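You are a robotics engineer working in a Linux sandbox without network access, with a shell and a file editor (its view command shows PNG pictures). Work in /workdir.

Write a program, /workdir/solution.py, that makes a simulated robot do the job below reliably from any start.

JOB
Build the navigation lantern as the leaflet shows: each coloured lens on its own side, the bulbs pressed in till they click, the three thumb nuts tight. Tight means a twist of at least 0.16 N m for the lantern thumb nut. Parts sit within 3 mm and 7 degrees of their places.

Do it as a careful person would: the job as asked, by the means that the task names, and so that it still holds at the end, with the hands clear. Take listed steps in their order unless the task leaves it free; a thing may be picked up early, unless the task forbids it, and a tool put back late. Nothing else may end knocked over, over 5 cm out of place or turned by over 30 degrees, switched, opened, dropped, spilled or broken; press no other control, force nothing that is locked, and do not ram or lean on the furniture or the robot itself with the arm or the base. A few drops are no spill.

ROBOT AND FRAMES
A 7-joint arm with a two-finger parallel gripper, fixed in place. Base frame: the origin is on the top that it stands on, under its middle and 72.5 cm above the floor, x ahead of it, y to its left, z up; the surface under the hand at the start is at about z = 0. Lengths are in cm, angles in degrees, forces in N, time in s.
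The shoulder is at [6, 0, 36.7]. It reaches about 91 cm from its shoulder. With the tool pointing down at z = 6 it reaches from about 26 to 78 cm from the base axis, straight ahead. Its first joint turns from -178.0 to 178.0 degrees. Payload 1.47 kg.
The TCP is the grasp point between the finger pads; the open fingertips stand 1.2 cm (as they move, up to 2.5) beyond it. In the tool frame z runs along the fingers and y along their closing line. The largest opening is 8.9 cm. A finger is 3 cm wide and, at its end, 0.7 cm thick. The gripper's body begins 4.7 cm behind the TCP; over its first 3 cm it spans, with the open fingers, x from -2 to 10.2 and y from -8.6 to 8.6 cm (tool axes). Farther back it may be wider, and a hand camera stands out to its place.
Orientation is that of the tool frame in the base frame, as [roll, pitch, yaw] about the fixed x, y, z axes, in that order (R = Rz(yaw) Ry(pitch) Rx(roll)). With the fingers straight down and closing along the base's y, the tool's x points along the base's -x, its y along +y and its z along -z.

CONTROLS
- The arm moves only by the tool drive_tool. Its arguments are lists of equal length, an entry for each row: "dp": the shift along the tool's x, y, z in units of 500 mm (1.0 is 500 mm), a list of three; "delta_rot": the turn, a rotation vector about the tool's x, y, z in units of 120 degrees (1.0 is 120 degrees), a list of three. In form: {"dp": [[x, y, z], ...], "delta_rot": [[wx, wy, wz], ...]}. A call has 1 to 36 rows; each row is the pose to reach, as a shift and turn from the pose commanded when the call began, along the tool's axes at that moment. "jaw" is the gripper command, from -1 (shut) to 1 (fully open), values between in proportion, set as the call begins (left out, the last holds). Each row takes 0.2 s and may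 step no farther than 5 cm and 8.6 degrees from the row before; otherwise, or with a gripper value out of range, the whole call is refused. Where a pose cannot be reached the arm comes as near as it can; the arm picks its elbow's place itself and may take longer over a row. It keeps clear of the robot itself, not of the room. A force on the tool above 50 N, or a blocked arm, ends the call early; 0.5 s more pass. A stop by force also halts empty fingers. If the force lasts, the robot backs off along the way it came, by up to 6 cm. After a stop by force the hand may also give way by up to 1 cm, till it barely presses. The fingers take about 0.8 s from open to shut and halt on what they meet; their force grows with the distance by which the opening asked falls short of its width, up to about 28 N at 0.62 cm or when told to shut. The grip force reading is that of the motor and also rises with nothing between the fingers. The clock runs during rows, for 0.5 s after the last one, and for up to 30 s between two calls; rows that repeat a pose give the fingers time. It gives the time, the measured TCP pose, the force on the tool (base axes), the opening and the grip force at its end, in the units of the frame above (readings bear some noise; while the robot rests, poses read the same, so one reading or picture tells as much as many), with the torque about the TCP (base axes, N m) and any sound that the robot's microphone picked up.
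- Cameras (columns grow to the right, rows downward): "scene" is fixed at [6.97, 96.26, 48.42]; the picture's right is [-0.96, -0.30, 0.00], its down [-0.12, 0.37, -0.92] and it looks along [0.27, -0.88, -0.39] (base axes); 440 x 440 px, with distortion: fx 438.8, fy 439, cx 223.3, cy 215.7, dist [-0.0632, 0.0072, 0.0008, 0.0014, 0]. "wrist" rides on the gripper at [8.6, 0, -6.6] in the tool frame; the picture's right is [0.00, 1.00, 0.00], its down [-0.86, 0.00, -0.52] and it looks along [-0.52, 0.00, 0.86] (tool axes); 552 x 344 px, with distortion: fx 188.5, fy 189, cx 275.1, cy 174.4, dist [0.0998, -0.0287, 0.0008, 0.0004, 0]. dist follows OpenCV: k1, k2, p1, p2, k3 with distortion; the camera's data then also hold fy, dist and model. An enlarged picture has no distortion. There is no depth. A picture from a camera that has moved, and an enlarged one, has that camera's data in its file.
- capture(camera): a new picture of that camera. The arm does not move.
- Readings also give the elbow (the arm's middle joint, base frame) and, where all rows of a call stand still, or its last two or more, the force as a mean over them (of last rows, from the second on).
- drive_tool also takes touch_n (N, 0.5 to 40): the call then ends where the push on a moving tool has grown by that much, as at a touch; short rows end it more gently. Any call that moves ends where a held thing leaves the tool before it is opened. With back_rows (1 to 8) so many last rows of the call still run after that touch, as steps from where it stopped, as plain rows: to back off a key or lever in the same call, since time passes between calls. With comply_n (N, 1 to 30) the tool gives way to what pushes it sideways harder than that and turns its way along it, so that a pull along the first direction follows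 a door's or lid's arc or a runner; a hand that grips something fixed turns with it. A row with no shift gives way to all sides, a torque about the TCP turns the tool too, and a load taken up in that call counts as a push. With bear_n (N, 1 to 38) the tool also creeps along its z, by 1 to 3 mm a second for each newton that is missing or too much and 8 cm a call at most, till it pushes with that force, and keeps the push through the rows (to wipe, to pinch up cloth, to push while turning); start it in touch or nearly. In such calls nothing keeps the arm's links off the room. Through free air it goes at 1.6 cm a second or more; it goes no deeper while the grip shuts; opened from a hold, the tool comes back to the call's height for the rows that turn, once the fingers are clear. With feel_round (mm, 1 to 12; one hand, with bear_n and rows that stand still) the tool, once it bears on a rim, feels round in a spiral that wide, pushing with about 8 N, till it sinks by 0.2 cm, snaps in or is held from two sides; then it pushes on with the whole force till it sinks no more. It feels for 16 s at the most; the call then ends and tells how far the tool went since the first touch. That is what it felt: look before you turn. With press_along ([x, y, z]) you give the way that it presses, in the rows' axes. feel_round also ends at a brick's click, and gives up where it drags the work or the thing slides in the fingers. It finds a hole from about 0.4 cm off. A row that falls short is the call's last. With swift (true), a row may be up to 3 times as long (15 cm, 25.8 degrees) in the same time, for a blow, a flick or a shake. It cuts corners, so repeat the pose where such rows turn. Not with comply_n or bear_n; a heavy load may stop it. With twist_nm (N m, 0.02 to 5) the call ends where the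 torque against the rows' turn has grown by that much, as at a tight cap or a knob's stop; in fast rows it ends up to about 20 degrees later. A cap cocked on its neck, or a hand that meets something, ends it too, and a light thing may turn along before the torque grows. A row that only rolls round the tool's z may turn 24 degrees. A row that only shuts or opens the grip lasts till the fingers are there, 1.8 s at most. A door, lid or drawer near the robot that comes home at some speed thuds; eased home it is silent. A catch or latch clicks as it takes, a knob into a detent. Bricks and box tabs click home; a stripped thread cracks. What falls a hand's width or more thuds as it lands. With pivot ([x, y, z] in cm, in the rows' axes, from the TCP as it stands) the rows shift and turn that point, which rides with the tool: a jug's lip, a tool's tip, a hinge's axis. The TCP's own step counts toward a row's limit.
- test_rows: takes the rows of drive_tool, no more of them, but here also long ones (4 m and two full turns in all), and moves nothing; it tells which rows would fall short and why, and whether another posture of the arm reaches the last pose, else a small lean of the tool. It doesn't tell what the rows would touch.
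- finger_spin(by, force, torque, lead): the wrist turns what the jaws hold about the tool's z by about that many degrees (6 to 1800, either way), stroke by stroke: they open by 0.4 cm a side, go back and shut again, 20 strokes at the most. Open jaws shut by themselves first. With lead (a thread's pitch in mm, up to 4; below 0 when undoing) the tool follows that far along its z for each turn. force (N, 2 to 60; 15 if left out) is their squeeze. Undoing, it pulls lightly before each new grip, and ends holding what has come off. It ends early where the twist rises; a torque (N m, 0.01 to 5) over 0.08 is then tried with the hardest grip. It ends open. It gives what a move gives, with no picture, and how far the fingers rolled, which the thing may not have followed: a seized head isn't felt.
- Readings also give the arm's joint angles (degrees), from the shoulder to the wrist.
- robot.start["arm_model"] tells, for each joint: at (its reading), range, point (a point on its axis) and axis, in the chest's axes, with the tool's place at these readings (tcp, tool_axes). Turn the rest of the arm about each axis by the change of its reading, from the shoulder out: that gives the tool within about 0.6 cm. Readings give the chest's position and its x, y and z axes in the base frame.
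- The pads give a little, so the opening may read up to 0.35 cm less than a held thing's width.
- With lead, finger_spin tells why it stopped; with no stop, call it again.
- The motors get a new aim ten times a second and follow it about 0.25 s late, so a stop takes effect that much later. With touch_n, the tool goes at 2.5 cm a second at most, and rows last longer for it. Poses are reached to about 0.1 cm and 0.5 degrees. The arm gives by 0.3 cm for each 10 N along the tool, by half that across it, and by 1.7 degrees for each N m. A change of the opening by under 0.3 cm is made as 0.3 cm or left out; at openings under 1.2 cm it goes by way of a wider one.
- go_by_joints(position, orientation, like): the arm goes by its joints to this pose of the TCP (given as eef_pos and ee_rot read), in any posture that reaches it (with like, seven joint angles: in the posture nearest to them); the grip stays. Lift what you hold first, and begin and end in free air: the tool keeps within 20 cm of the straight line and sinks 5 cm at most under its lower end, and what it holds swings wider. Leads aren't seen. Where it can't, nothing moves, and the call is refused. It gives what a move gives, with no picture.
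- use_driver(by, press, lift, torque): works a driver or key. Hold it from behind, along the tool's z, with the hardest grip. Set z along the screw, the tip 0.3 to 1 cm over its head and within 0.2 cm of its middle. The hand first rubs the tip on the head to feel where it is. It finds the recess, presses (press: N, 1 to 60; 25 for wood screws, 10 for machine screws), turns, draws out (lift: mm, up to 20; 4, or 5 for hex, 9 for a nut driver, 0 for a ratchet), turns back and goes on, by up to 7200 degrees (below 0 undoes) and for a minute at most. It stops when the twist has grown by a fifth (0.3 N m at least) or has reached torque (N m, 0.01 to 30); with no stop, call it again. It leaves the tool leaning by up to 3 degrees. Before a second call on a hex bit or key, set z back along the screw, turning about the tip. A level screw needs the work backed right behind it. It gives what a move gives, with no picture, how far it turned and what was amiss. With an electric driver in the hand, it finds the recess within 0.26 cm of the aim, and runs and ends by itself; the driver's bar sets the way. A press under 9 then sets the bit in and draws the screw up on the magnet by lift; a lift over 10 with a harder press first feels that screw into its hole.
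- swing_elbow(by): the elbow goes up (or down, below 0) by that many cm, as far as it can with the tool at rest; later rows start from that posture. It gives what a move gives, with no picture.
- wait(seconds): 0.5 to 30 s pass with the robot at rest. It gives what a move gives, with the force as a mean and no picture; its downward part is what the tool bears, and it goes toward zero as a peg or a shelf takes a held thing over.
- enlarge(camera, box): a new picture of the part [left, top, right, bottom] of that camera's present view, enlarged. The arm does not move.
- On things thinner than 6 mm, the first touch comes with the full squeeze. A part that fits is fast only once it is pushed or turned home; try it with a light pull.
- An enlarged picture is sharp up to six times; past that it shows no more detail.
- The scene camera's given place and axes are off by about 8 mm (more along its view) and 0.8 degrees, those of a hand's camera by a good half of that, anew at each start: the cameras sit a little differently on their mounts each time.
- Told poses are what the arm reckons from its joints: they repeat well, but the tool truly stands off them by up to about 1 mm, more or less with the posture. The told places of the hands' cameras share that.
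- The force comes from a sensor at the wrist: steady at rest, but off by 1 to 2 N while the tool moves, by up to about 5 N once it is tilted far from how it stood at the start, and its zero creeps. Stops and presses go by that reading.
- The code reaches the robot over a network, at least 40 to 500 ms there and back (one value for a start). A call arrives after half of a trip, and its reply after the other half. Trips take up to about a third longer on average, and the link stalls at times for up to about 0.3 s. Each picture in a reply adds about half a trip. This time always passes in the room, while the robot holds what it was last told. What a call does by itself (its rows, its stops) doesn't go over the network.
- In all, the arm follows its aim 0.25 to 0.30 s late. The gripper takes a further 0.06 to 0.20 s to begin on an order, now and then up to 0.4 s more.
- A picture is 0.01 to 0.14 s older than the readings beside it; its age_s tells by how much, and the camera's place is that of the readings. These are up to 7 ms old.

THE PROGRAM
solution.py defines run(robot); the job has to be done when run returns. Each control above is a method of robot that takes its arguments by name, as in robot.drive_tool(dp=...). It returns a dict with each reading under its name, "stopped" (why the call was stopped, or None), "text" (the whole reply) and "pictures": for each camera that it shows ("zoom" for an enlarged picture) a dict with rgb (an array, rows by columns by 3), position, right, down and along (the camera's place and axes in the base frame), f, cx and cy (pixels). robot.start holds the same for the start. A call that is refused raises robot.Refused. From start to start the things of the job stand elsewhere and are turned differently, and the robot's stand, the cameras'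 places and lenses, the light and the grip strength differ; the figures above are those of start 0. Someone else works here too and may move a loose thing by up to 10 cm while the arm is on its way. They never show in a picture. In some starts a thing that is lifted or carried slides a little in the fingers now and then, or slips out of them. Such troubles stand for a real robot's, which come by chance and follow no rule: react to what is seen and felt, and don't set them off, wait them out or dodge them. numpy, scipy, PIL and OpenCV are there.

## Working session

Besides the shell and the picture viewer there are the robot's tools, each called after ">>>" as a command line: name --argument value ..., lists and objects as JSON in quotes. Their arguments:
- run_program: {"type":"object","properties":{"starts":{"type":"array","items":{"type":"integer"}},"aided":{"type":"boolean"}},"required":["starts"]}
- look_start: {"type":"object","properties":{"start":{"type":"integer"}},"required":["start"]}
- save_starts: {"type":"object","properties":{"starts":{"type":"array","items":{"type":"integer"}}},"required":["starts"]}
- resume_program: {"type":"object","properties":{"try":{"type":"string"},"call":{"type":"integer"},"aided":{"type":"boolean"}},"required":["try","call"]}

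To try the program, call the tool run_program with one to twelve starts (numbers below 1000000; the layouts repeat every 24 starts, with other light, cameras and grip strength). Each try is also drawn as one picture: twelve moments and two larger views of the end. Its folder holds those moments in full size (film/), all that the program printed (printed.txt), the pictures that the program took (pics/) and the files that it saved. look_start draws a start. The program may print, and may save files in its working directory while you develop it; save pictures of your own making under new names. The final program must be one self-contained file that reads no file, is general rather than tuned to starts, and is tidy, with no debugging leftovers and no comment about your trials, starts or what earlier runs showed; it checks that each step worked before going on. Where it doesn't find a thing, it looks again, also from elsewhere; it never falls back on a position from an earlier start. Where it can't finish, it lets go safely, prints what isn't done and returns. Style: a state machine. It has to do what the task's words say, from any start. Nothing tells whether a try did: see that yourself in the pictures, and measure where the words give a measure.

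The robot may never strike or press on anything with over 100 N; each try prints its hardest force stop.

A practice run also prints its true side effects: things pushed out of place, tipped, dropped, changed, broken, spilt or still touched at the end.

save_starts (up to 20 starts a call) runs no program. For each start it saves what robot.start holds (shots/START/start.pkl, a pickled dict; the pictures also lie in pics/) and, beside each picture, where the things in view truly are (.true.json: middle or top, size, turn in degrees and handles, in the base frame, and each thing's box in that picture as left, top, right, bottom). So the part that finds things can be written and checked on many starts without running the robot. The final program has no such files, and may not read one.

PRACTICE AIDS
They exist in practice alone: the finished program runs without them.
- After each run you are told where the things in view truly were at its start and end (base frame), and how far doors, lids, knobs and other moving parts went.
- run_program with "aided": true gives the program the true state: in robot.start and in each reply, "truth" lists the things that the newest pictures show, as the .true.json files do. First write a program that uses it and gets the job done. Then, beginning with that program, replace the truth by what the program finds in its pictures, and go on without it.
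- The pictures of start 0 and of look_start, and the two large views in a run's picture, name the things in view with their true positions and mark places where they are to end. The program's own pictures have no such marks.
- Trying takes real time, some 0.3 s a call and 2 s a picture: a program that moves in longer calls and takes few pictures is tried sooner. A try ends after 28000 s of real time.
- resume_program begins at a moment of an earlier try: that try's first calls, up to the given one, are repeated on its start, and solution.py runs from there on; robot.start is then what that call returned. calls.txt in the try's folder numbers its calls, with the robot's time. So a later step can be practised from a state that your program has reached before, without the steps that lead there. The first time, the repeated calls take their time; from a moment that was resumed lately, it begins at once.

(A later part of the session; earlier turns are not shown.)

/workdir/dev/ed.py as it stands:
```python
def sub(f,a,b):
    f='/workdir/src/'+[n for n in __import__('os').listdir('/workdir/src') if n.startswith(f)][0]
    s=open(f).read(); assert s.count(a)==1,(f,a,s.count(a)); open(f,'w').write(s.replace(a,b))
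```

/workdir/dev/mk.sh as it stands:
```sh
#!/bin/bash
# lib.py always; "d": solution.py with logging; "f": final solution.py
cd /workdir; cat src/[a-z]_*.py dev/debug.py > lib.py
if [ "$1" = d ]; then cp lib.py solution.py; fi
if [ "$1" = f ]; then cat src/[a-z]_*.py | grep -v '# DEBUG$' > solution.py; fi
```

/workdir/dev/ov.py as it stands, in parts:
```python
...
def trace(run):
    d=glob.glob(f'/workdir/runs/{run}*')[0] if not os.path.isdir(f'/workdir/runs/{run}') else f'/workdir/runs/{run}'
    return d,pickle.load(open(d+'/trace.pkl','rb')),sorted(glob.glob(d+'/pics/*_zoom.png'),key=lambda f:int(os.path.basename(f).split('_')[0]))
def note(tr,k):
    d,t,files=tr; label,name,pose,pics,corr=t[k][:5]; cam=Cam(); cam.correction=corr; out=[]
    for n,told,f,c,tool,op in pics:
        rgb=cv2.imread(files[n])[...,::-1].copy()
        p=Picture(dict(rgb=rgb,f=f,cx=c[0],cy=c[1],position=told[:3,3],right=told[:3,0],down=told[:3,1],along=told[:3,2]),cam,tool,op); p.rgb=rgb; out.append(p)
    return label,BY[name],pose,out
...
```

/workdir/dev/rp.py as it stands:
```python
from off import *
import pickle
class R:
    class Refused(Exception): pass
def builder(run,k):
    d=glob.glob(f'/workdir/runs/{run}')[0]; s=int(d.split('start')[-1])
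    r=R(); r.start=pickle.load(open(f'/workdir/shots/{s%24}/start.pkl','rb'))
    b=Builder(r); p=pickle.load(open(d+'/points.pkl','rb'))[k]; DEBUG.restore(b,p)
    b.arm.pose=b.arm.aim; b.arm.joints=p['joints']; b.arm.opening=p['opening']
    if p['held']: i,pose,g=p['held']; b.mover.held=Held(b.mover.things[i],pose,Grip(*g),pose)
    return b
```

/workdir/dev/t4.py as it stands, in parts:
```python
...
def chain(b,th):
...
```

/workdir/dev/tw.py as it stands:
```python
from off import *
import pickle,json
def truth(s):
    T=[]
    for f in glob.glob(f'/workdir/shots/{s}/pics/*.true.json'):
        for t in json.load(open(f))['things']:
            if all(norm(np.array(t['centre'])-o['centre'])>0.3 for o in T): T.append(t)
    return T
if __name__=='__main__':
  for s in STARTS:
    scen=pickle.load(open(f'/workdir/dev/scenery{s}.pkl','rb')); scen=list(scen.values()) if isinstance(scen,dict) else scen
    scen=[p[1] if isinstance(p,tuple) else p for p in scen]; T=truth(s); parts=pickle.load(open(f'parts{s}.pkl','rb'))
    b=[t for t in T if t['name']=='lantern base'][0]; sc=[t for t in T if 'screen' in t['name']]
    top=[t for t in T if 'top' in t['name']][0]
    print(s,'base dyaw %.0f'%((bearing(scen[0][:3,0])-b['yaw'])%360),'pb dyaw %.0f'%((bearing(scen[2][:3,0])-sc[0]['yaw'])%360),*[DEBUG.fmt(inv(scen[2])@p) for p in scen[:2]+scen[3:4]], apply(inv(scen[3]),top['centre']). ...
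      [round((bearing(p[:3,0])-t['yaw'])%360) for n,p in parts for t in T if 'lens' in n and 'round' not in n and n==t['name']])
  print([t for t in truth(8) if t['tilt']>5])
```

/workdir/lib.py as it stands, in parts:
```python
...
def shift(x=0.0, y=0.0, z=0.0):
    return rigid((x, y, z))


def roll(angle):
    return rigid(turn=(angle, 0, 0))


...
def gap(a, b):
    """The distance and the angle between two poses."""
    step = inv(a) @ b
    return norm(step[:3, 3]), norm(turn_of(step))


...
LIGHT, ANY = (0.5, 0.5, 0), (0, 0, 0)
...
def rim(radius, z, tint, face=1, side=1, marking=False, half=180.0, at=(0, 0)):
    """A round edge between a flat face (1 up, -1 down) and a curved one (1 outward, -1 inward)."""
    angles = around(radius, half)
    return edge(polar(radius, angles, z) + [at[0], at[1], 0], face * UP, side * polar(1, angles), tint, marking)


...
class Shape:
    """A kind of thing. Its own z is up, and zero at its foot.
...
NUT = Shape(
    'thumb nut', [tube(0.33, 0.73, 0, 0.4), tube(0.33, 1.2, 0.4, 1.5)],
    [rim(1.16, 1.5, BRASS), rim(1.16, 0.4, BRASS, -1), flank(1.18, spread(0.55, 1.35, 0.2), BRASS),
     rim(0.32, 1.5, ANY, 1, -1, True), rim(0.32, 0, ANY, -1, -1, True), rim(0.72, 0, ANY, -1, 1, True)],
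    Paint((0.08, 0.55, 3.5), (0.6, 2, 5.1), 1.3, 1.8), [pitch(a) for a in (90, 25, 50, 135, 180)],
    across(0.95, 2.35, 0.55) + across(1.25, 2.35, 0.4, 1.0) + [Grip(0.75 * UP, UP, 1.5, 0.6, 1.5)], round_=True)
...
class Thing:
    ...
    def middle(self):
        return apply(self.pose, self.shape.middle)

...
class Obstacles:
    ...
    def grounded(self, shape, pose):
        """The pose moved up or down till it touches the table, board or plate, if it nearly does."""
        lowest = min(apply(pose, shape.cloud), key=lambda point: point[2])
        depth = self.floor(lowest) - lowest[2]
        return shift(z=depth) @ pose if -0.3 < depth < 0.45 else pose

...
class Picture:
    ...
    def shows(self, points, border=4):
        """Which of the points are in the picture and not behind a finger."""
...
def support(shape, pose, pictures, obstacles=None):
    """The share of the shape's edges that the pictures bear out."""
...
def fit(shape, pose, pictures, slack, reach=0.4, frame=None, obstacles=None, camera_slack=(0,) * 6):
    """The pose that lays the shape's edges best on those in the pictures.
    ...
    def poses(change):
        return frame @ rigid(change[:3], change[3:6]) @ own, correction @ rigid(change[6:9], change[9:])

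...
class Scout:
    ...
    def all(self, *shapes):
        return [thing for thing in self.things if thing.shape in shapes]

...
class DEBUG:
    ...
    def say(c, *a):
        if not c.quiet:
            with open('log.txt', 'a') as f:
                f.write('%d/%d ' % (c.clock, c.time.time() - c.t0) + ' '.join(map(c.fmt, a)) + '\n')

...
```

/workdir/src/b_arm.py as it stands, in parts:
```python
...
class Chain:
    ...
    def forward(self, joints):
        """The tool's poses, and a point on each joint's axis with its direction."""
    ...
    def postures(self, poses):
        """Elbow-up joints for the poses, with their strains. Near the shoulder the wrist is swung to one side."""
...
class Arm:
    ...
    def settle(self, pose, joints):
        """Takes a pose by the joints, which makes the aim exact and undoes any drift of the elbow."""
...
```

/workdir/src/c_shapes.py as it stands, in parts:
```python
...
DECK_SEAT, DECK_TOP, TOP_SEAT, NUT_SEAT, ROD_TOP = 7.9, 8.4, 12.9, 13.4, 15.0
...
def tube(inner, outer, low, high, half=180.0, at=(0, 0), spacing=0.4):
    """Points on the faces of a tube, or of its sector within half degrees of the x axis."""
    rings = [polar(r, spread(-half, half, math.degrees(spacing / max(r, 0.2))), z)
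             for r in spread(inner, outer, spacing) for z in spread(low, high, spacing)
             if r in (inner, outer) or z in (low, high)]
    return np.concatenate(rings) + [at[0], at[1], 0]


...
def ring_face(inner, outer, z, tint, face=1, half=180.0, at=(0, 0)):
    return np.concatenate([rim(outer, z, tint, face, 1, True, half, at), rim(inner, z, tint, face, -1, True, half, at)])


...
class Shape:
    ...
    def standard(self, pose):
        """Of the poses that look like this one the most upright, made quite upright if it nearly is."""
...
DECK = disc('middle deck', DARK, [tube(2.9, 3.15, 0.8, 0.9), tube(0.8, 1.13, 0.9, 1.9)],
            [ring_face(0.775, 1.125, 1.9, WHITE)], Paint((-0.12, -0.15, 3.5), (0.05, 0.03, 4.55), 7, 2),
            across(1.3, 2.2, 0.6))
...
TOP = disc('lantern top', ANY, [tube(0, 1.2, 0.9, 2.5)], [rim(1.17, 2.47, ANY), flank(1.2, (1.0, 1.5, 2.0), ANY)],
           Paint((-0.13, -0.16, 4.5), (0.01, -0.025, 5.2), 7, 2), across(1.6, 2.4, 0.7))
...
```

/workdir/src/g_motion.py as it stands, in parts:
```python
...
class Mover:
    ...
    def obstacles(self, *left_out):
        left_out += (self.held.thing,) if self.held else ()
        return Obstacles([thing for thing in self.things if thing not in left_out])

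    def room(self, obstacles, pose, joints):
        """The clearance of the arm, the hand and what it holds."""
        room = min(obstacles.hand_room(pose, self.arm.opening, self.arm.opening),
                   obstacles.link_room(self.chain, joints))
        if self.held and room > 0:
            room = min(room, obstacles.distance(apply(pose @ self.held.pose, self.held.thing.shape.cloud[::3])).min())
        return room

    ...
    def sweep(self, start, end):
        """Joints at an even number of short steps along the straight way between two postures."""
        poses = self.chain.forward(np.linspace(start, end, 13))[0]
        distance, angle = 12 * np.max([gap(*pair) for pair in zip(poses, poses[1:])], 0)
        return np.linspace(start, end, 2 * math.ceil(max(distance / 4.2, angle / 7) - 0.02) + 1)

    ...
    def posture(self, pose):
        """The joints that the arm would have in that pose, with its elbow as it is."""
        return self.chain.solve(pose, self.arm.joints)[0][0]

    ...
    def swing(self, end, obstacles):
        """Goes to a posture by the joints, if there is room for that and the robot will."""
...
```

View /workdir/pics/v.png

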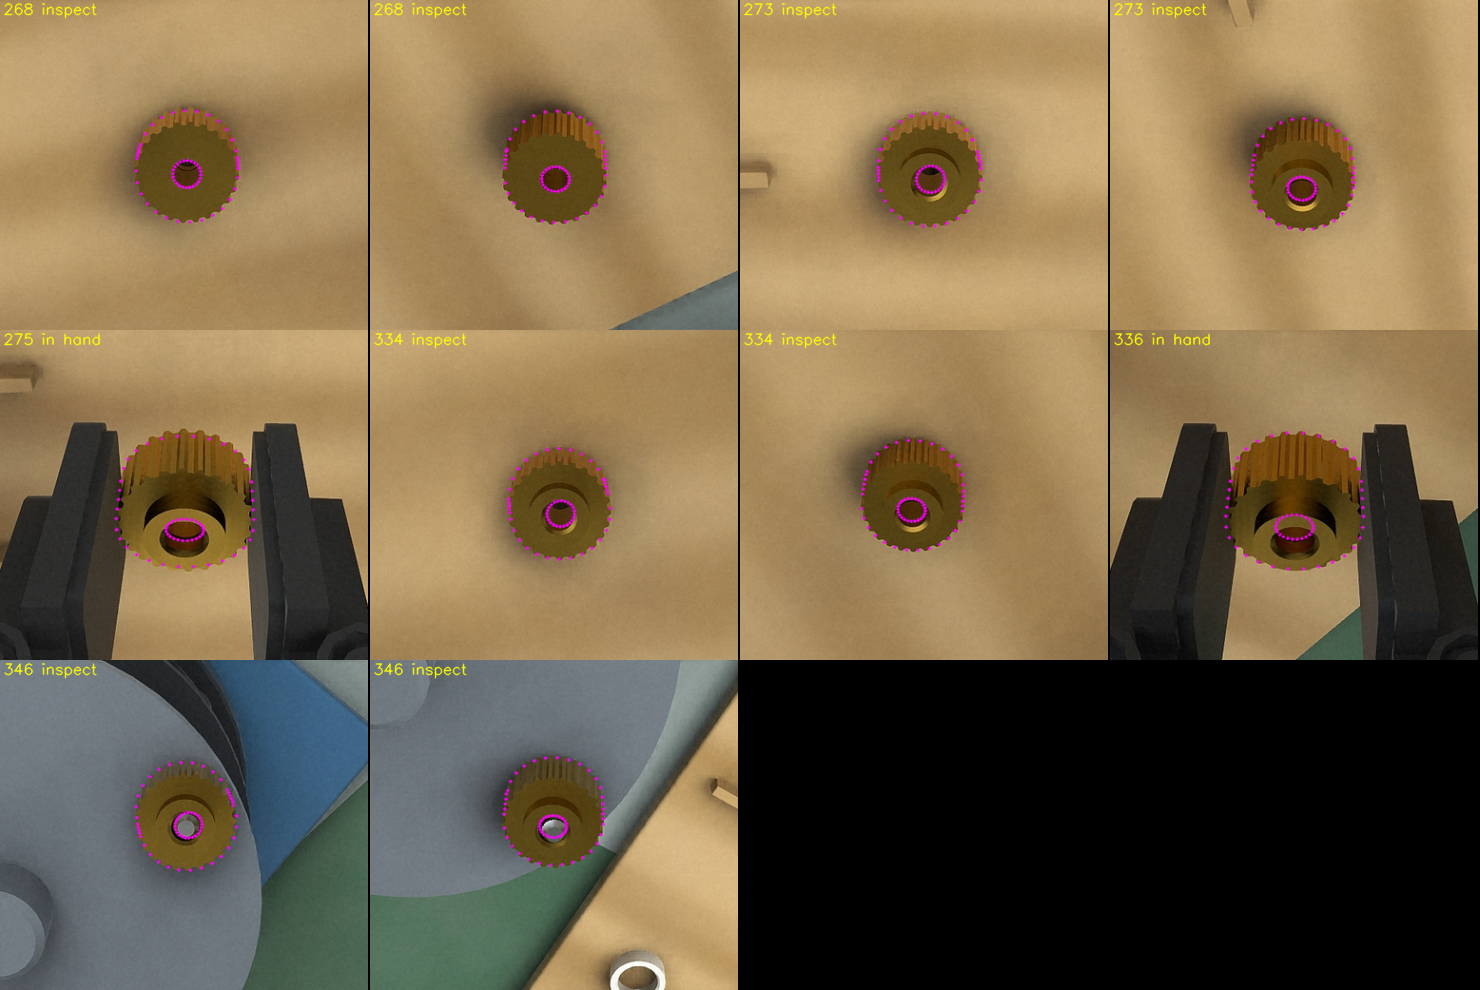

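```bash
cd /workdir; sed -n '250,261p' src/c_shapes.py; grep -n "def turned\|def lathe\|def rings\|def ring" -A14 src/c_shapes.py | head -60; sed -n '1,59p' src/f_fit.py; cat src/d_world.py
```

```text
    'round anchor lens', [tube(2.38, 2.8, 0, 4.5)],
    [ring_face(2.38, 2.8, 4.5, WHITE), ring_face(2.38, 2.8, 0, WHITE, -1), rim(2.8, 0, ANY, -1),
     flank(2.8, spread(0.9, 3.6, 0.3), ANY)], WHITE_PAINT, [pitch(90), pitch(13)], across(3.4, 5.6, 1.0),
    [roll(180)], round_=True)
TOP = disc('lantern top', ANY, [tube(0, 1.2, 0.9, 2.5)], [rim(1.17, 2.47, ANY), flank(1.2, (1.0, 1.5, 2.0), ANY)],
           Paint((-0.13, -0.16, 4.5), (0.01, -0.025, 5.2), 7, 2), across(1.6, 2.4, 0.7))
NUT = Shape(
    'thumb nut', [tube(0.33, 0.73, 0, 0.4), tube(0.33, 1.2, 0.4, 1.5)],
    [rim(1.16, 1.5, BRASS), rim(1.16, 0.4, BRASS, -1), flank(1.18, spread(0.55, 1.35, 0.2), BRASS),
     rim(0.32, 1.5, ANY, 1, -1, True), rim(0.32, 0, ANY, -1, -1, True), rim(0.72, 0, ANY, -1, 1, True)],
    Paint((0.08, 0.55, 3.5), (0.6, 2, 5.1), 1.3, 1.8), [pitch(a) for a in (90, 25, 50, 135, 180)],
    across(0.95, 2.35, 0.55) + across(1.25, 2.35, 0.4, 1.0) + [Grip(0.75 * UP, UP, 1.5, 0.6, 1.5)], round_=True)
86:def ring_face(inner, outer, z, tint, face=1, half=180.0, at=(0, 0)):
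87-    return np.concatenate([rim(outer, z, tint, face, 1, True, half, at), rim(inner, z, tint, face, -1, True, half, at)])
88-
89-
90-def brick(xs, ys, zs, tint):
91-    """The twelve edges of a box."""
92-    return np.concatenate([rectangle(xs, ys, z, tint, face, counts=(12, 3)) for z, face in zip(zs, (-1, 1))] +
93-                          [straight((x, y, zs[0]), (x, y, zs[1]), (s, 0, 0), (0, t, 0), tint)
94-                           for x, s in zip(xs, (-1, 1)) for y, t in zip(ys, (-1, 1))])
95-
96-
97-# A paint bounds the logarithms of red over green, green over blue, and green. Its patch has a size, a height over
98-# the table, and a least weight.
99-Paint = namedtuple('Paint', 'low high size height least', defaults=(0.06,))
100-# A grip: a point between the pads, their closing line, the width there, how far the tips should pass the point,


# ---------------------------------------------------------------------------------------------------------- seeing

Outline = namedtuple('Outline', 'points pixels normals tints scale facing')
OVEREXPOSED = 5.55


def outline(edges, pose, picture, obstacles=None):
    """The edges that the picture should show: own points, pixels, outward normals, tints, pixels per cm.

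    With them comes the number of edges that face the camera, whether they show or not.
    """
    points, face, side = apply(pose, edges[:, :3]), edges[:, 3:6] @ pose[:3, :3].T, edges[:, 6:9] @ pose[:3, :3].T
    view, marking = unit(picture.eye - points), edges[:, 12] > 0
    facing, siding = (face * view).sum(1), (side * view).sum(1)
    turned = np.flatnonzero(np.where(marking, facing > 0.25, facing * siding < 0))
    keep = turned[picture.shows(points[turned])]
    if obstacles and len(keep):
        keep = keep[~obstacles.hides(points[keep], picture.eye)]
    points, face, side = points[keep], face[keep], side[keep]
    pixels, depth = picture.project(points)
    normals = unit(picture.project(points + 0.01 * unit(np.cross(face, side)))[0] - pixels)[:, ::-1] * [1, -1]
    outward = picture.project(points + 0.01 * (side + face * ~marking[keep, None]))[0] - pixels
    normals *= np.sign((normals * outward).sum(1))[:, None]
    return Outline(edges[keep, :3], pixels, normals, edges[keep, 9:12], picture.f / depth, len(turned))


def contrast(steps, tints):
    """How much the tint drops in steps of colour (edges x samples x 3); for the tint ANY, how large they are."""
    return np.where(tints.any(1)[:, None], np.einsum('nkc,nc->nk', steps, tints), norm(steps, axis=2) * 0.6)


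def crossings(picture, seen, reach):
    """Colour steps across each edge, within the reach: their offsets in pixels, and strengths from 0 to 1."""
    stride = np.maximum(reach * seen.scale / 16, 0.7)[:, None]
    offsets = np.arange(-19, 20) * stride
    pixels = seen.pixels[:, None] + offsets[..., None] * seen.normals[:, None]
    along = seen.normals[:, None, ::-1] * [1.5, -1.5]
    colours = sum(picture.sample(pixels + k * along) for k in (-1, 0, 1)) / 3
    steps = contrast(-6 * gaussian_filter1d(colours, 1.5, axis=1, order=1, mode='nearest'), seen.tints)
    before, at, after = steps[:, :-2], steps[:, 1:-1], steps[:, 2:]
    peak = (at > before) & (at >= after) & (at > 0)
    fine = np.where(peak, (before - after) / np.minimum(2 * (before - 2 * at + after), -1e-9), 0)
    return offsets[:, 1:-1] + fine * stride, peak * at ** 2 / (at ** 2 + 0.15 ** 2)


def support(shape, pose, pictures, obstacles=None):
    """The share of the shape's edges that the pictures bear out."""
    shares, needed = [], 1 if shape.grips else len(shape.edges) / 2
    for picture in pictures:
        seen = outline(shape.edges, pose, picture, obstacles)
        needed = max(needed, seen.facing * (0.25 if obstacles else 0.8))
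        if len(seen.points):
            offsets, strengths = crossings(picture, seen, 0.0)
            width = np.maximum(0.06 * seen.scale, 1.2)[:, None]
            shares += list((strengths * np.exp(-0.5 * (offsets / width) ** 2)).max(1))
    return float(np.sum(shares) / max(len(shares), needed))



# ---------------------------------------------------------------------------------------------------------- world

class Thing:
    def __init__(self, shape, pose):
        self.shape, self.pose = shape, pose

    @property
    def middle(self):
        return apply(self.pose, self.shape.middle)

    @property
    def cloud(self):
        return apply(self.pose, self.shape.cloud)

    @property
    def tilt(self):
        return angle_between(self.pose[:3, 2], UP)


WORKSPACE = np.array([[-25, -95, 0], [90, 95, 50]])
STAND = np.concatenate([block((10, 13.8), (-12.7, 23.7), (5.5, 10.6), 0.6),
                        block((-14, 10), (-12.7, 23.7), (5.5, 10.6), 1.1), tube(6, 6, 10, 40, at=(6, 0), spacing=1.2)])


class Obstacles:
    """The things, and the robot's stand, as something to keep clear of and to look past."""

    def __init__(self, things):
        self.things = things
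        self.slabs = [(inv(thing.pose), thing.shape.slab) for thing in things if thing.shape.slab]
        self.cloud = np.concatenate([STAND] + [thing.cloud for thing in things])
        self.tree = cKDTree(self.cloud)

    def floor(self, points):
        """The height of the table, board or plate under the points."""
        height = np.zeros(points.shape[:-1])
        for to_slab, (length, width, top) in self.slabs:
            height[(abs(apply(to_slab, points)[..., :2]) < [length, width]).all(-1)] = top
        return height

    def distance(self, points, limit=5.0):
        """How far each point is from everything, up to the limit."""
        return np.minimum(np.minimum(self.tree.query(points, distance_upper_bound=limit)[0], limit),
                          points[..., 2] - self.floor(points))

    def swallows(self, points):
        """Whether more of the points lie under the table, board or plate than an error would explain."""
        return (points[:, 2] < self.floor(points) - 0.4).mean() > 0.15

    def grounded(self, shape, pose):
        """The pose moved up or down till it touches the table, board or plate, if it nearly does."""
        lowest = min(apply(pose, shape.cloud), key=lambda point: point[2])
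        depth = self.floor(lowest) - lowest[2]
        return shift(z=depth) @ pose if -0.3 < depth < 0.45 else pose

    def floor_room(self, poses, narrow, wide):
        """The hand's height over the table, boards and plate beyond its margins, for each of the poses."""
        low, high, margin = hand_boxes(narrow, wide)
        corners = np.where(CORNERS, high[:, None], low[:, None])
        corners = corners @ poses[:, None, :3, :3].transpose(0, 1, 3, 2) + poses[:, None, None, :3, 3]
        return ((corners[..., 2] - self.floor(corners)).min(2) - margin).min(1)

    def hand_room(self, pose, narrow, wide, limit=3.0):
        """The hand's clearance beyond its margins, up to the limit."""
        room = self.floor_room(pose[None], narrow, wide)[0]
        if room < -0.3:
            return room
        low, high, margin = hand_boxes(narrow, wide)
        points = apply(inv(pose), self.cloud)
        points = points[((points > low.min(0) - limit) & (points < high.max(0) + limit)).all(1)]
        if len(points):
            outside = np.maximum(low[:, None] - points, points - high[:, None])
            distance = norm(np.maximum(outside, 0), axis=2) + np.minimum(outside.max(2), 0)
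            room = min(room, (distance.min(1) - margin).min())
        return min(room, limit)

    def link_room(self, chain, joints):
        """The clearance of the forearm and the wrist, which keep off the robot by themselves."""
        elbow, wrist = chain.forward(joints[None])[1][0, [3, 5]]
        points = wrist + np.outer((0, 0.15, 0.3, 0.5), elbow - wrist)
        return norm(self.cloud[len(STAND)::7, None] - points, axis=2).min(initial=wrist[2]) - 6

    def hides(self, points, eye):
        """Which of the points cannot be seen from the eye."""
        rays = points[:, None] + unit(eye - points)[:, None] * np.arange(0.7, 18, 0.4)[:, None]
        return np.isfinite(self.tree.query(rays, distance_upper_bound=0.32)[0]).any(1)


CORNERS = np.array(list(itertools.product((False, True), repeat=3)))
```

```bash
cd /workdir; for f in runs/02[5-9]_*/log.txt runs/03*/log.txt; do awk -v f=$f '/in hand|last look/{n=$0; sub(/.*(in hand|last look) /,"",n); sub(/ \(.*/,"",n)} /held thing left/{split(f,a,"/"); printf "%s:%s:%s; ", a[2], $1+0, n}' $f; done; echo; cat > dev/t30.py <<'E'
from ov import *
import glob
COLLAR=Shape('collar',[NUT.cloud],[rim(0.72, 0, ANY, -1, 1, True), rim(0.42,0,ANY,-1,-1,True)],NUT.paint)
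C1=Shape('collar',[NUT.cloud],[rim(0.72, 0, ANY, -1, 1, True)],NUT.paint)
C2=Shape('collar',[NUT.cloud],[rim(0.42,0,ANY,-1,-1,True)],NUT.paint)
C3=Shape('collar',[NUT.cloud],[rim(0.73,0.4,ANY,-1,1,True)],NUT.paint)
for run in ['032_start49','032_start54','032_start56','032_start62']:
  tr=trace(run); n=0
  for k,t in enumerate(tr[1]):
    if t[0]=='inspect' and t[1]=='thumb nut' and n<(14 if '49' in run else 5):
        _,shape,pose,pics=note(tr,k)
        if pose is None or abs(pose[2,2])<0.8: continue
        n+=1
        fl=pose@shift(z=1.9)@roll(180) if pose[2,2]>0 else pose
        fl=fit(NUT,fl,pics,(0.2,0.2,0.2,3,3,3),0.15)
        print(run[-2:],k,'z %.2f up %.2f'%(pose[2,3],pose[2,2]),'own %.2f'%support(NUT,pose,pics),'flip %.2f'%support(NUT,fl,pics),'collar',' '.join('%.2f'%support(c,fl,pics) for c in (COLLAR,C1,C2,C3)))
E
cd dev; OMP_NUM_THREADS=1 python3 t30.py
```

```text
026_start16:349:light screen; 026_start16:528:light screen; 026_start16:802:light screen; 026_start16:1071:light screen; 026_start20:1899:lantern top; 026_start23:395:light screen; 027_start11:710:bulb; 027_start13:342:bulb; 027_start14:550:green starboard lens; 027_start20:972:lantern top; 027_start7:958:lantern top; 029_start30:468:light screen; 029_start30:838:red port lens; 029_start46:398:light screen; 032_start49:1230:thumb nut; 032_start49:1292:thumb nut; 032_start49:1510:thumb nut; 032_start68:416:light screen; 
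49 253 z 0.90 up 1.00 own 0.80 flip 0.54 collar 0.22 0.22 0.23 0.13
49 261 z 0.85 up 1.00 own 0.84 flip 0.57 collar 0.22 0.16 0.29 0.13
49 268 z 0.90 up 1.00 own 0.89 flip 0.56 collar 0.24 0.12 0.37 0.14
49 273 z 0.55 up 1.00 own 0.86 flip 0.76 collar 0.67 0.47 0.87 0.51
49 285 z 13.46 up 0.98 own 0.65 flip 0.77 collar 0.62 0.47 0.78 0.52
49 326 z 14.92 up -1.00 own 0.76 flip 0.78 collar 0.69 0.53 0.84 0.57
49 327 z 14.94 up -1.00 own 0.73 flip 0.74 collar 0.67 0.50 0.83 0.58
49 334 z 0.59 up 0.99 own 0.87 flip 0.77 collar 0.69 0.50 0.89 0.48
49 346 z 13.04 up 0.99 own 0.84 flip 0.77 collar 0.66 0.48 0.83 0.54
49 347 z 12.92 up 0.99 own 0.82 flip 0.77 collar 0.61 0.48 0.74 0.52
49 355 z 12.91 up 1.00 own 0.74 flip 0.76 collar 0.62 0.43 0.81 0.47
49 356 z 13.01 up 1.00 own 0.76 flip 0.80 collar 0.72 0.63 0.82 0.54
49 364 z 13.14 up 0.99 own 0.86 flip 0.78 collar 0.66 0.48 0.84 0.52
49 366 z 13.25 up 0.99 own 0.76 flip 0.73 collar 0.68 0.51 0.85 0.54
54 160 z 0.96 up 1.00 own 0.85 flip 0.51 collar 0.20 0.09 0.32 0.11
54 168 z 0.95 up 1.00 own 0.89 flip 0.52 collar 0.21 0.10 0.32 0.08
54 200 z 14.01 up 1.00 own 0.91 flip 0.61 collar 0.21 0.10 0.32 0.09
54 202 z 13.56 up 1.00 own 0.84 flip 0.57 collar 0.21 0.12 0.31 0.08
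54 203 z 13.99 up 1.00 own 0.91 flip 0.59 collar 0.19 0.17 0.22 0.10
56 187 z 0.95 up 1.00 own 0.88 flip 0.53 collar 0.14 0.05 0.22 0.03
56 219 z 13.91 up 1.00 own 0.86 flip 0.53 collar 0.18 0.12 0.24 0.02
56 221 z 13.60 up 1.00 own 0.87 flip 0.52 collar 0.21 0.19 0.23 0.02
56 222 z 13.98 up 1.00 own 0.89 flip 0.46 collar 0.18 0.15 0.20 0.02
56 224 z 13.58 up 1.00 own 0.91 flip 0.49 collar 0.18 0.05 0.30 0.02
62 214 z 1.01 up 0.99 own 0.81 flip 0.56 collar 0.25 0.26 0.24 0.20
62 230 z 1.13 up 1.00 own 0.77 flip 0.53 collar 0.24 0.20 0.28 0.18
62 238 z 0.39 up 0.94 own 0.92 flip 0.59 collar 0.35 0.38 0.31 0.19
62 246 z 14.14 up 1.00 own 0.83 flip 0.58 collar 0.27 0.26 0.29 0.15
62 248 z 13.49 up 1.00 own 0.83 flip 0.57 collar 0.32 0.24 0.40 0.13
```

```bash
cd /workdir/dev; cat > e52.py <<'E'
from ed import sub
sub('c_',"rim(0.32, 1.5, ANY, 1, -1, True), rim(0.32, 0, ANY, -1, -1, True), rim(0.72, 0, ANY, -1, 1, True)],",
 "rim(0.32, 1.5, ANY, 1, -1, True), COLLAR.edges],")
sub('c_',"NUT = Shape(\n    'thumb nut', [tube(0.33, 0.73, 0, 0.4), tube(0.33, 1.2, 0.4, 1.5)],",
 "COLLAR = Shape('collar', [tube(0.33, 0.73, 0, 0.4)], [ring_face(0.42, 0.72, 0, ANY, -1)], None)\nNUT = Shape(\n    'thumb nut', [COLLAR.cloud, tube(0.33, 1.2, 0.4, 1.5)],")
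sub('h_',"""        pose = shape.standard(turned_by_holes(shape, pose, pictures) if shape in (DECK, TOP) else pose)
        thing.pose = obstacles.grounded(shape, pose)
""","""        if shape in (DECK, TOP, NUT):
            pose = turned_by_collar(pose, pictures) if shape is NUT else turned_by_holes(shape, pose, pictures)
        thing.pose = obstacles.grounded(shape, shape.standard(pose))
""")
sub('h_',"def turned_by_holes(",'''def turned_by_collar(pose, pictures):
    """A nut has the same outline either way up; it is upside down if its collar shows."""
    flipped = fit(NUT, pose @ shift(z=1.9) @ roll(180), pictures, (0.2, 0.2, 0.2, 3, 3, 3), 0.15)
    DEBUG.say('collar', support(COLLAR, flipped, pictures))  # DEBUG
    return flipped if pose[2, 2] > 0.7 and support(COLLAR, flipped, pictures) > 0.48 else pose


def turned_by_holes(''')
sub('l_',"if score < 0.35 and len(self.seated) < 3:","if score < 0.35 and len(self.seated) < 3 and self.thing.middle[2] > DECK_SEAT + 2:")
sub('g_','''        wide = abs(end - start).max() > 20
        for stage in np.array_split(self.sweep(start, end)[2::2], 1 + abs(end[0] - start[0]) // 70):
            if not (wide and self.swing(stage[-1], obstacles) or self.trace(stage)):
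                return self.swing(end, obstacles)
''','''        if abs(end - start).max() > 20 and self.swing(end, obstacles):
            return True
        way = self.sweep(start, end)[::2]
        passed = np.argmin([sum(gap(self.arm.aim, pose)) for pose in self.chain.forward(way)[0]])
        if not self.trace(way[passed + 1:]):
            return self.swing(end, obstacles)
''')
sub('g_','''        poses = self.chain.forward(joints)[0]
        clear = all(self.room(obstacles, *at) > 0.8 for at in zip(poses, joints))
        done = clear and self.arm.settle(poses[-1], end)
''','''        clear = all(self.room(obstacles, *at) > 0.8 for at in zip(self.chain.forward(joints)[0], joints))
        done = clear and self.arm.sweep(joints)
''')
sub('b_','''    def press(self, depth):''','''    def sweep(self, joints):
        """Goes through the postures by the joints: at once if the robot will, else half by half."""
        half = len(joints) // 2
        return self.settle(self.chain.forward(joints[-1:])[0][0], joints[-1]) or (
            half > 1 and self.sweep(joints[:half + 1]) and self.sweep(joints[half:]))

    def press(self, depth):''')
sub('g_','''        self.arm.settle(pose, self.chain.postures(pose)[0][0])
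        DEBUG''','''        self.arm.sweep(self.sweep(self.posture(self.arm.aim), self.chain.postures(pose)[0][0]))
        DEBUG''')
sub('b_','''        except self.robot.Refused:
            return False
''','''        except self.robot.Refused as why:
            DEBUG.say('refused', np.round(joints), str(why)[:200])  # DEBUG
            return False
''')
E
python3 e52.py; ./mk.sh; sed -n '97,135p' ../src/c_shapes.py; cat pl.py; cat t28.py; grep -n "arm was stopped" -B8 ../runs/032_start59/log.txt | cut -c1-200
```

```text
# A paint bounds the logarithms of red over green, green over blue, and green. Its patch has a size, a height over
# the table, and a least weight.
Paint = namedtuple('Paint', 'low high size height least', defaults=(0.06,))
# A grip: a point between the pads, their closing line, the width there, how far the tips should pass the point,
# a cost that ranks it, and by how much the width may shrink as a part taken askew turns in the fingers.
Grip = namedtuple('Grip', 'point closing width depth cost play', defaults=(0.0, 0.0))
SHALLOW = -0.05  # the depth of a grip for which the tips feel their way down to what the part lies on


class Shape:
    """A kind of thing. Its own z is up, and zero at its foot.

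    It has points on its surface, edges and a paint to find it by, the ways it may lie (rests), the ways to grip it,
    and the turns that leave it alike. A round shape is alike in any turn about its z; a slab is a flat top.
    """

    def __init__(self, name, solids, edges, paint, rests=(), grips=(), alike=(), round_=False, slab=None):
        self.name, self.paint, self.grips, self.round, self.slab = name, paint, list(grips), round_, slab
        self.cloud, self.edges = np.concatenate(solids), np.concatenate(edges)
        self.middle = (self.cloud.min(0) + self.cloud.max(0)) / 2
        self.radius = norm(self.cloud - self.middle, axis=1).max()
        self.rests = [np.eye(4)] + list(rests)
        self.alike = [shift(*self.middle) @ turn @ shift(*-self.middle) for turn in [np.eye(4), *alike]]

    def lying(self, turn, spot):
        """The pose in which it is so turned and touches the level of the spot, its middle right over the spot."""
        foot = 0.0 if self.slab else apply(turn, self.cloud)[:, 2].min()
        return shift(*(spot - apply(turn, self.middle) * [1, 1, 0] - foot * UP)) @ turn

    def standard(self, pose):
        """Of the poses that look like this one the most upright, made quite upright if it nearly is."""
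        pose = max((pose @ turn for turn in self.alike), key=lambda other: other[2, 2])
        axis, middle = pose[:3, 2], apply(pose, self.middle)
        tilt = angle_between(axis, UP)
        if tilt < math.degrees(0.12 / self.radius):
            turn = spin(bearing(pose[:3, 0]))
        elif self.round:
            turn = spin(bearing(axis)) @ pitch(tilt)
        else:
from tw import *
import pickle,sys
from multiprocessing import Pool
class R0: pass
ALL=os.environ.get('ALL')
def world(s):
    r=R0(); r.start=pickle.load(open(f'/workdir/shots/{s}/start.pkl','rb'))
    arm=Arm(r); cam=Camera(r,arm); things=[]; mv=Mover(arm,cam,things); sc=Scout(mv); pl=Planner(mv,sc)
    T=truth(s); scr=[t for t in T if 'screen' in t['name']]; R=spin(scr[0]['yaw']+90)
    c=np.mean([t['centre'] for t in scr],0)*[1,1,0]; assert len(scr)==3
    pb=rigid(c)@R@shift(11,-0.5,0)
    things+=[Thing(PARTS_BOARD,pb),Thing(LENS_BOARD,pb@shift(0,49.5,0)),Thing(LEAFLET,pb@shift(18.5,25,0))]
    for t in T:
        if t['name'] not in NAMES: continue
        sh=NAMES[t['name']]; c=np.array(t['centre'])
        if sh is BASE: things.append(Thing(sh,rigid(c*[1,1,0])@spin(t['yaw']-90))); continue
        R=spin(t['yaw']+(90 if 'lens' in sh.name else 0))@pitch(t['tilt'])
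        things.append(Thing(sh,sh.standard(rigid(c)@R@shift(*-sh.middle))))
    return mv,sc,pl
def go(s):
    mv,sc,pl=world(s); out=[f'start {s} base '+DEBUG.fmt(sc.all(BASE)[0].pose)]; seated=[]
    for step in STEPS:
        seat=sc.all(step.carrier)[0].pose@step.seat; goals=seat_goals(step,sc.all(step.carrier)[0])
        loose=[t for t in sc.all(step.shape) if t not in seated]
        if not loose: continue
        th=min(loose,key=lambda t:(t.tilt>20,awkwardness(t.middle))); msg=f'  {step.shape.name[:12]:12s} {DEBUG.fmt(th.pose)}'
        for k in range(4):
            t=time.time(); m=pl.plan(th,goals) or (msg:=msg+" ROUGH") and pl.shifting(th,goals); dt=time.time()-t
            if m is None: msg+=f' NO PLAN {dt:.1f}s'; break
            done=any(np.allclose(m.goal,g) for g in goals.poses)
            msg+=f' | {"seat" if done else "park"} {leaning(th.pose@m.grasp):.0f}>{leaning(m.goal@m.grasp):.0f} {dt:.1f}s'
            th.pose=m.goal
            if done: break
        th.pose=seat; seated.append(th); (out.append(msg) if ALL or 'NO' in msg or 'ROUGH' in msg or msg.count('| ')>2 or ('park' in msg and th.shape not in (BULB,NUT)) else 0)
    return '\n'.join(out)
if __name__=='__main__':
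    for o in Pool(2).imap(go,[int(a) for a in sys.argv[1:]] or range(24)): print(o,flush=True)
from rp import *
b=builder('032_start52',0); c=b.arm.chain
print(b.arm.robot.start['arm_model']['range'])
for lean,az in ((0,0),(10,90),(20,90),(10,0),(20,0),(10,180),(25,180)):
  row=[]
  for r in (11,14,17,20,23,26):
    pose=shift(6+r,0,7)@spin(az)@pitch(lean)@spin(-az)@DOWN
    j,s=c.postures(pose); row.append('%4.1f'%s[0]+(str(j[0,[1,2,3,4,5]].round().astype(int).tolist()).replace(' ','') if np.isfinite(s[0]) else ''))
  print(lean,az,*row)
686-806/1445    > [37.8 -15 3.96] F [-0.3 -0.9 0.2] op 1.55 stops so far: 1, the hardest at 50 N
687-806/1445 closed 1.55 1.60 lean 37.28
688-807/1448    > [37.7 -15 8.51] F [-0.1 -0.8 -0.2] op 1.55 stops so far: 1, the hardest at 50 N
689-807/1448 == CARRY 10
690-807/1449 #146 in hand bulb (34.63 -15.10 6.03|h3.3 t85.7) 0.81 0.81 0 [-0.06 -0.03 0.05] [0.23 1.42 0.1]
691-811/1455    > [37.7 -14.9 26] F [-0.3 -0.6 -0.5] op 1.55 stops so far: 1, the hardest at 50 N
692-811/1456 swing True False 127 off 127 [12 -18 0 176 74 -38 -29]
693-816/1465    > [39.1 -12.2 25.2] F [1.1 -1.6 -0.9] op 1.55 stopped: stopped in row 18: the arm was blocked (arm near th stops so far: 2, the hardest at 50 N stopped in row 18: the arm was blocked (
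694:816/1465 SETBACK the arm was stopped on its way
```

```bash
cd /workdir; cat src/i_plan.py
```

```text
# -------------------------------------------------------------------------------------------------------- planning

APPROACH = 4.5
MOST_LEAN = 62.0

# Goals: poses for a part and their costs, how far the tool may lean there, and from how high it must come down.
# Where the part fits into something, that is the carrier: they meet at the entry's height over the goal, and the
# part is in once it is lower than home.
Goals = namedtuple('Goals', 'poses costs lean rise carrier entry home', defaults=(MOST_LEAN, APPROACH, None, 0, 0))
# A move: a grasp (the tool's pose in the part's frame), the grip that it takes, and the goal.
Move = namedtuple('Move', 'grasp grip goal')


def jaw_room(grip):
    """The opening with which the fingers come to a grip and leave it."""
    return float(np.clip(grip.width + 0.85, 1.3, FULL_OPENING))


def squeeze(grip):
    """The opening to ask for: short enough of the width for the full force."""
    return max(grip.width - grip.play - 1.0, 0.0)


def headings(pose):
    """The pose's turn, facing every way."""
    return [spin(heading) @ rigid(turn=turn_of(pose)) for heading in range(0, 360, 30)]


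def leaning(poses):
    return angle_between(poses[..., :3, 2], -UP)


def rough_grips(thing):
    """Level grips from all sides on a part as it lies, whatever its faces."""
    to_own, closings = inv(thing.pose), polar(1, np.arange(0, 180, 10))
    along = closings @ (thing.cloud - thing.middle).T
    points, widths = thing.middle + closings * (along.max(1) + along.min(1))[:, None] / 2, np.ptp(along, axis=1)
    depth = min(0.55, np.ptp(thing.cloud[:, 2]) / 2 - 0.12)
    return [Grip(apply(to_own, point), to_own[:3, :3] @ closing, width, depth, width / 4, width - widths.min() + 0.1)
            for point, closing, width in zip(points, closings, widths) if width < 7.5]


def all_grasps(grips):
    """Grasps, their grips' numbers and their costs: each grip, leaning any way, anywhere on the pads."""
    leans = np.array([pitch(lean) for lean in range(0, 360, 10)])
    spots = list(itertools.product((0, 0.55, -0.55, 1.05, -1.05), (1, 0.7, 0.35)))
    grasps, numbers, costs = [], [], []
    for (number, grip), sign in itertools.product(enumerate(grips), (1, -1)):
        along = unit(grip.closing * grip.closing[2] - UP) if abs(grip.closing[2]) < 0.99 else unit(np.cross((0, 1, 0), grip.closing))
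        frame = shift(*grip.point)
        frame[:3, :3] = np.column_stack([np.cross(sign * grip.closing, along), sign * grip.closing, along])
        for side, share in spots:
            grasps.append(frame @ leans @ shift(side, 0, share * grip.depth - tip_reach(grip.width)))
            numbers += [number] * len(leans)
            costs += [grip.cost + 0.5 * abs(side) + 2 * (1 - share)] * len(leans)
    return np.concatenate(grasps), np.array(numbers), np.array(costs)


class Planner:
    """Chooses how to grasp a part and where to take it."""

    def __init__(self, mover, scout):
        self.mover, self.chain, self.scout = mover, mover.chain, scout
        self.shunned = []

    def plan(self, thing, seats):
        """A move to a seat; else to where the part stands and can go on; else to where it can be stood up."""
        return (self.pair(thing, seats) or self.by_way_of(thing, self.standing(thing), seats) or
                self.by_way_of(thing, self.lying(thing), seats, self.standing(thing)))

    def shifting(self, thing, seats):
        """A move that takes a part out of an awkward place by any grip, if need be brushing what is beside it."""
        if thing.shape is SCREEN:
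            places, grips = self.parking(thing, headings(SCREEN.rests[1])), None
        else:
            places, grips = self.parking(thing, headings(thing.pose)), rough_grips(thing)
        return (self.by_way_of(thing, places, seats, self.standing(thing), grips=grips) or
                self.pair(thing, places, grips) or self.pair(thing, places, grips, least=-0.4))

    def by_way_of(self, thing, places, *onward, grips=None):
        """The best move to one of the places from which a further move leads to one of the onward goals."""
        for _ in range(6):
            move = self.pair(thing, places, grips)
            if not move or any(self.pair(Thing(thing.shape, move.goal), goals, instead_of=thing) for goals in onward):
                return move
            keep = [unlikeness(thing.shape, pose, move.goal) > 0.8 * thing.shape.radius for pose in places.poses]
            places = places._replace(poses=places.poses[keep], costs=places.costs[keep])
        return None

    def screwing(self, nut, grip):
        """The upright grasp on a nut that leaves the wrist most room to turn either way."""
        grasps = np.array([shift(z=grip.point[2] - grip.depth + tip_reach(grip.width)) @ spin(heading) @ DOWN
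                           for heading in range(0, 360, 15)])
        obstacles = self.mover.obstacles(nut, *self.scout.all(BASE))
        joints, strain = self.reach(nut.pose @ grasps, APPROACH)
        costs = strain + [self.crowding(obstacles, pose, at, grip.width, jaw_room(grip), 0)
                          for pose, at in zip(nut.pose @ grasps, joints)]
        costs = np.max([np.roll(costs, k) for k in range(-4, 5)], 0)
        if np.isinf(costs.min()):
            raise Setback('no way to turn a nut')
        return grasps[np.argmin(costs + abs(joints[:, 6] - self.mover.arm.joints[6]) / 500)]

    def standing(self, thing):
        """Places where the part can stand: for a screen, the free holders; a nut may also lean on its rim."""
        if thing.shape is NUT:
            return self.parking(thing, [turn for tilt in (0, 25, 48) for turn in headings(pitch(tilt))])
        if thing.shape is not SCREEN:
            return self.parking(thing, [spin(heading) for heading in range(0, 360, 20)])
        board = self.scout.all(PARTS_BOARD)[0]
        poses = [board.pose @ shift(x, y, BOARD_TOP) @ spin(90) @ alike for x, y in self.vacant(HOLDERS, thing)
                 for alike in SCREEN.alike]
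        return ranked(poses)._replace(carrier=board, entry=1.3, home=1.0)

    def lying(self, thing):
        """Places where the part can lie on its side: for a screen, across free cups, which bare its edges."""
        if thing.shape is not SCREEN:
            rests = thing.shape.rests[1:2] + [pitch(105)] * (thing.shape is NUT)
            return self.parking(thing, [turn for rest in rests for turn in headings(rest)])
        board = self.scout.all(PARTS_BOARD)[0]
        return ranked([SCREEN.lying(turn, apply(board.pose, (x, y, CUP_TOP))) @ alike
                       for x, y in self.vacant(CUPS, thing) for turn in headings(SCREEN.rests[1])
                       for alike in SCREEN.alike[:2]])

    def vacant(self, berths, thing):
        """The berths on the parts board that no other part is near, and that this one is not in already."""
        board = self.scout.all(PARTS_BOARD)[0]
        taken = [(apply(inv(board.pose), other.middle)[:2], 3 if other is not thing else 0.5 * (not self.mover.held))
                 for other in self.scout.all(*STOCK)]
        return [berth for berth in berths if all(norm(berth - spot) >= apart for spot, apart in taken)]

    def parking(self, thing, turns):
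        """Free places on the boards where the part can be set down in one of these turns."""
        shape, boards = thing.shape, self.scout.all(PARTS_BOARD) + self.scout.all(LENS_BOARD)
        if not turns:
            return ranked([])
        obstacles, inside = self.mover.obstacles(thing), 12.5 - min(shape.radius, 4.5)
        spots = np.concatenate([apply(board.pose, block((-inside, inside), (-inside, inside), (BOARD_TOP,) * 2, 2.0))
                                for board in boards])
        poses = [shape.lying(turn, 0 * UP) for turn in turns]
        clouds = np.array([apply(pose, shape.cloud[::len(shape.cloud) // 40]) for pose in poses])
        rooms = obstacles.tree.query(spots[:, None, None] + clouds, distance_upper_bound=7)[0].min(2, initial=7)
        costs = np.where(rooms > 0.8, awkwardness(spots)[:, None] - rooms / 4, np.inf)
        chosen = likeliest([(-costs[i].min(), spot) for i, spot in enumerate(spots) if np.isfinite(costs[i]).any()], 5, 5)
        costs = costs + [angle_between(pose[:3, 2], UP) / 20 for pose in poses]
        options = [(rigid(spot + drop * UP) @ pose, cost + 3 * drop) for spot in chosen
                   for pose, cost in zip(poses, costs[norm(spots - spot, axis=1).argmin()] - costs.min())
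                   for drop in ((0, 0.3, 0.8) if shape is NUT else (0,)) if np.isfinite(cost)]
        return Goals(np.reshape([pose for pose, _ in options], (-1, 4, 4)), np.array([cost for _, cost in options]))

    def pair(self, thing, goals, grips=None, instead_of=None, least=0.0):
        """The best move that picks the part up and takes it to one of the goals, if there is one."""
        grips = thing.shape.grips if grips is None else grips
        if not (len(goals.poses) and grips):
            return None
        grasps, numbers, costs = all_grasps(grips)
        picks = thing.pose @ grasps
        end_leans = np.degrees(np.arccos(np.clip(-grasps[:, :3, 2] @ goals.poses[:, 2, :3].T, -1, 1))).min(1)
        costs = costs + (leaning(picks) / 40) ** 2 + (end_leans / 40) ** 2 + 3 * abs(picks[:, 2, 1])
        chosen = np.flatnonzero((leaning(picks) < MOST_LEAN) & (end_leans < goals.lean) & (abs(picks[:, 2, 1]) < 0.7))
        if not len(chosen):
            return None
        joints, strain = self.reach(picks[chosen], APPROACH)
        others = self.mover.obstacles(thing, instead_of)
        around = Obstacles(others.things + [thing])
        lowest, best, tries = np.inf, None, 0
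        for k in np.argsort(costs[chosen] + strain):
            grasp, grip, cost = grasps[chosen[k]], grips[numbers[chosen[k]]], costs[chosen[k]] + strain[k]
            if cost >= lowest or tries > (40 if best else 400):
                break
            opening = jaw_room(grip)
            cost += self.crowding(around, picks[chosen[k]], joints[k], opening - 0.1, opening, APPROACH, least)
            if cost < lowest:
                tries += 1
                extra, goal = self.placing(grasp, grip, goals, others)
                if cost + extra < lowest:
                    lowest, best = cost + extra, Move(grasp, grip, goal)
        return best

    def placing(self, grasp, grip, goals, obstacles, least=0.0):
        """The goal that is best reached with this grasp, leaving at least so much room, and its cost."""
        ends = goals.poses @ grasp
        chosen = np.flatnonzero(leaning(ends) < goals.lean)
        chosen = chosen[obstacles.floor_room(ends[chosen], grip.width, jaw_room(grip)) >= least]
        lowest, best = np.inf, None
        if len(chosen):
            joints, strain = self.reach(ends[chosen], goals.rise)
            costs = goals.costs[chosen] + strain
            for k in np.argsort(costs)[:30]:
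                if costs[k] >= lowest:
                    break
                cost = costs[k] + self.crowding(obstacles, ends[chosen[k]], joints[k], grip.width, jaw_room(grip),
                                                goals.rise, least)
                if cost < lowest and goals.carrier:
                    cost += 2 * self.blindness(obstacles, ends[chosen[k]], goals.entry)
                if cost < lowest:
                    lowest, best = cost, goals.poses[chosen[k]]
        return lowest, best

    def blindness(self, obstacles, pose, entry):
        """The share of the space at the fingertips that is hidden from the camera just before the part goes in."""
        pose = shift(z=entry + 0.6) @ pose
        spots = apply(pose, [(0, y, z) for y in (-0.7, 0, 0.7) for z in (1.5, 3)])
        return obstacles.hides(spots, apply(pose, self.mover.camera.mount[:3, 3])).mean()

    def reach(self, poses, rise):
        """The joints for the poses, and the strain there or above them; more of it near poses that have failed."""
        joints, strain = self.chain.postures(np.concatenate([poses, lifted(poses, rise)]))
        strain = strain.reshape(2, -1).max(0)
        for failed in self.shunned:
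            turns = angle_between(poses[:, :3, :3].transpose(0, 2, 1), failed[:3, :3].T).max(1)
            strain += 2 * (norm(poses[:, :3, 3] - failed[:3, 3], axis=1) < 2.5) * np.clip(1 - turns / 25, 0, 1)
        return joints[:len(poses)], strain

    def crowding(self, obstacles, pose, joints, narrow, wide, rise, least=0.0):
        """A cost for how near the hand comes to anything on its way down to the pose: infinite if it touches."""
        room = 0.4
        for height in [0, 0.7] + list(np.arange(1.5, rise + 0.7, 1.5)):
            room = min(room, obstacles.hand_room(lifted(pose, height), narrow, wide, 0.4))
            if room < least:
                return np.inf
        return 2.5 * (0.4 - room) if obstacles.link_room(self.chain, joints) > 0.5 else np.inf


def ranked(poses):
    """Goals for these poses, the handier the better."""
    poses = np.reshape(poses, (-1, 4, 4))
    return Goals(poses, awkwardness(poses[:, :3, 3]))


def awkwardness(points):
    """How far the points are from the middle of the arm's reach."""
    return abs(norm(points[..., :2] - [6, 0], axis=-1) - 42) / 20
```

```bash
cd /workdir; grep -n "stops so far: 1" -m1 -B7 runs/032_start59/log.txt | cut -c1-260; grep -n "blocked" runs/032_start59/calls.txt | head -3 | cut -c1-400; cd dev; time OMP_NUM_THREADS=1 python3 pl.py 0 2 3 4 8 9 20 2>&1 | cut -c1-150
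```

```text
71-154/337 swing True True 45 off 1 [-60 15 0 136 0 28 2]
72-156/341    > [27.6 -37.7 9.58] F [0 -0.2 0.2] op 0.00 stopped: stopped in row 7: the force on the tool changed by  stopped in row 7: the force on the tool changed by as much a
73-157/342 pressed [27.6 -37.8 9.57] [-0.7 0.8 4.2]
74-158/344 pressed [27.7 -37.8 9.57] [-1.8 1.7 8.6]
75-159/346 pressed [27.7 -37.8 9.56] [-2 2.6 12.7]
76-160/348 pressed [27.7 -37.8 9.59] [-2.8 4.3 17.4]
77-161/351 pressed [27.7 -37.8 9.59] [-2.5 4.7 20.8]
78:163/353    > [27.6 -37.7 9.47] F [-0.3 0.4 1] op 0.00 stopped: stopped in row 1: the force on the tool passed its  heard: snap stops so far: 1, the hardest at 50 N stopped in row 1: the force on the tool passed its limit at 
start 0 base (32.40 7.00 0.00|h-2.0 t0.0)
  bulb         (30.98 -5.70 0.79|h63.0 t90.0) | park 10>10 3.4s | park 40>50 2.0s | seat 0>0 1.0s
start 2 base (30.60 7.00 0.00|h-178.0 t0.0)
  bulb         (33.33 -31.05 1.69|h148.0 t90.0) | park 0>0 4.4s | park 40>50 6.5s | seat 0>0 5.2s
start 3 base (31.20 5.30 0.00|h-101.0 t0.0)
start 4 base (35.50 5.60 0.00|h-1.0 t0.0)
  bulb         (36.64 -29.48 1.69|h143.0 t90.0) | park 0>0 13.1s | park 30>60 2.0s | seat 0>0 0.8s
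start 8 base (46.00 4.30 0.00|h135.0 t0.0)
  bulb         (31.60 -33.97 0.79|h-1.0 t90.0) | park 60>60 3.3s | park 40>50 3.2s | seat 0>0 2.0s
  bulb         (44.90 -10.78 1.88|h-80.0 t109.0) ROUGH | park 15>15 45.1s | park 19>0 5.3s | park 40>50 2.3s | seat 0>0 1.1s
  light screen (17.00 -12.00 0.95|h-135.0 t0.0) | park 20>20 5.9s | seat 10>10 1.2s
start 9 base (38.80 14.70 0.00|h-95.0 t0.0)
  light screen (20.50 -0.50 0.95|h-90.0 t0.0) | park 40>40 7.0s | seat 10>10 1.1s
start 20 base (25.40 -28.30 0.00|h176.0 t0.0)
  bulb         (44.54 -58.08 0.79|h50.0 t90.0) | park 0>0 7.8s | park 30>60 3.6s | seat 0>0 2.7s
  green starbo (10.94 1.50 0.95|h0.0 t0.0) | park 30>30 6.1s | seat 0>0 1.7s
  red port len (10.94 -12.00 0.95|h0.0 t0.0) | park 30>30 6.0s | seat 0>0 1.5s
  bulb         (22.10 -71.59 0.79|h3.0 t90.0) | park 10>10 4.2s | park 40>50 2.1s | seat 0>0 0.8s
real	3m30.989s
user	6m27.920s
sys	0m0.531s
```

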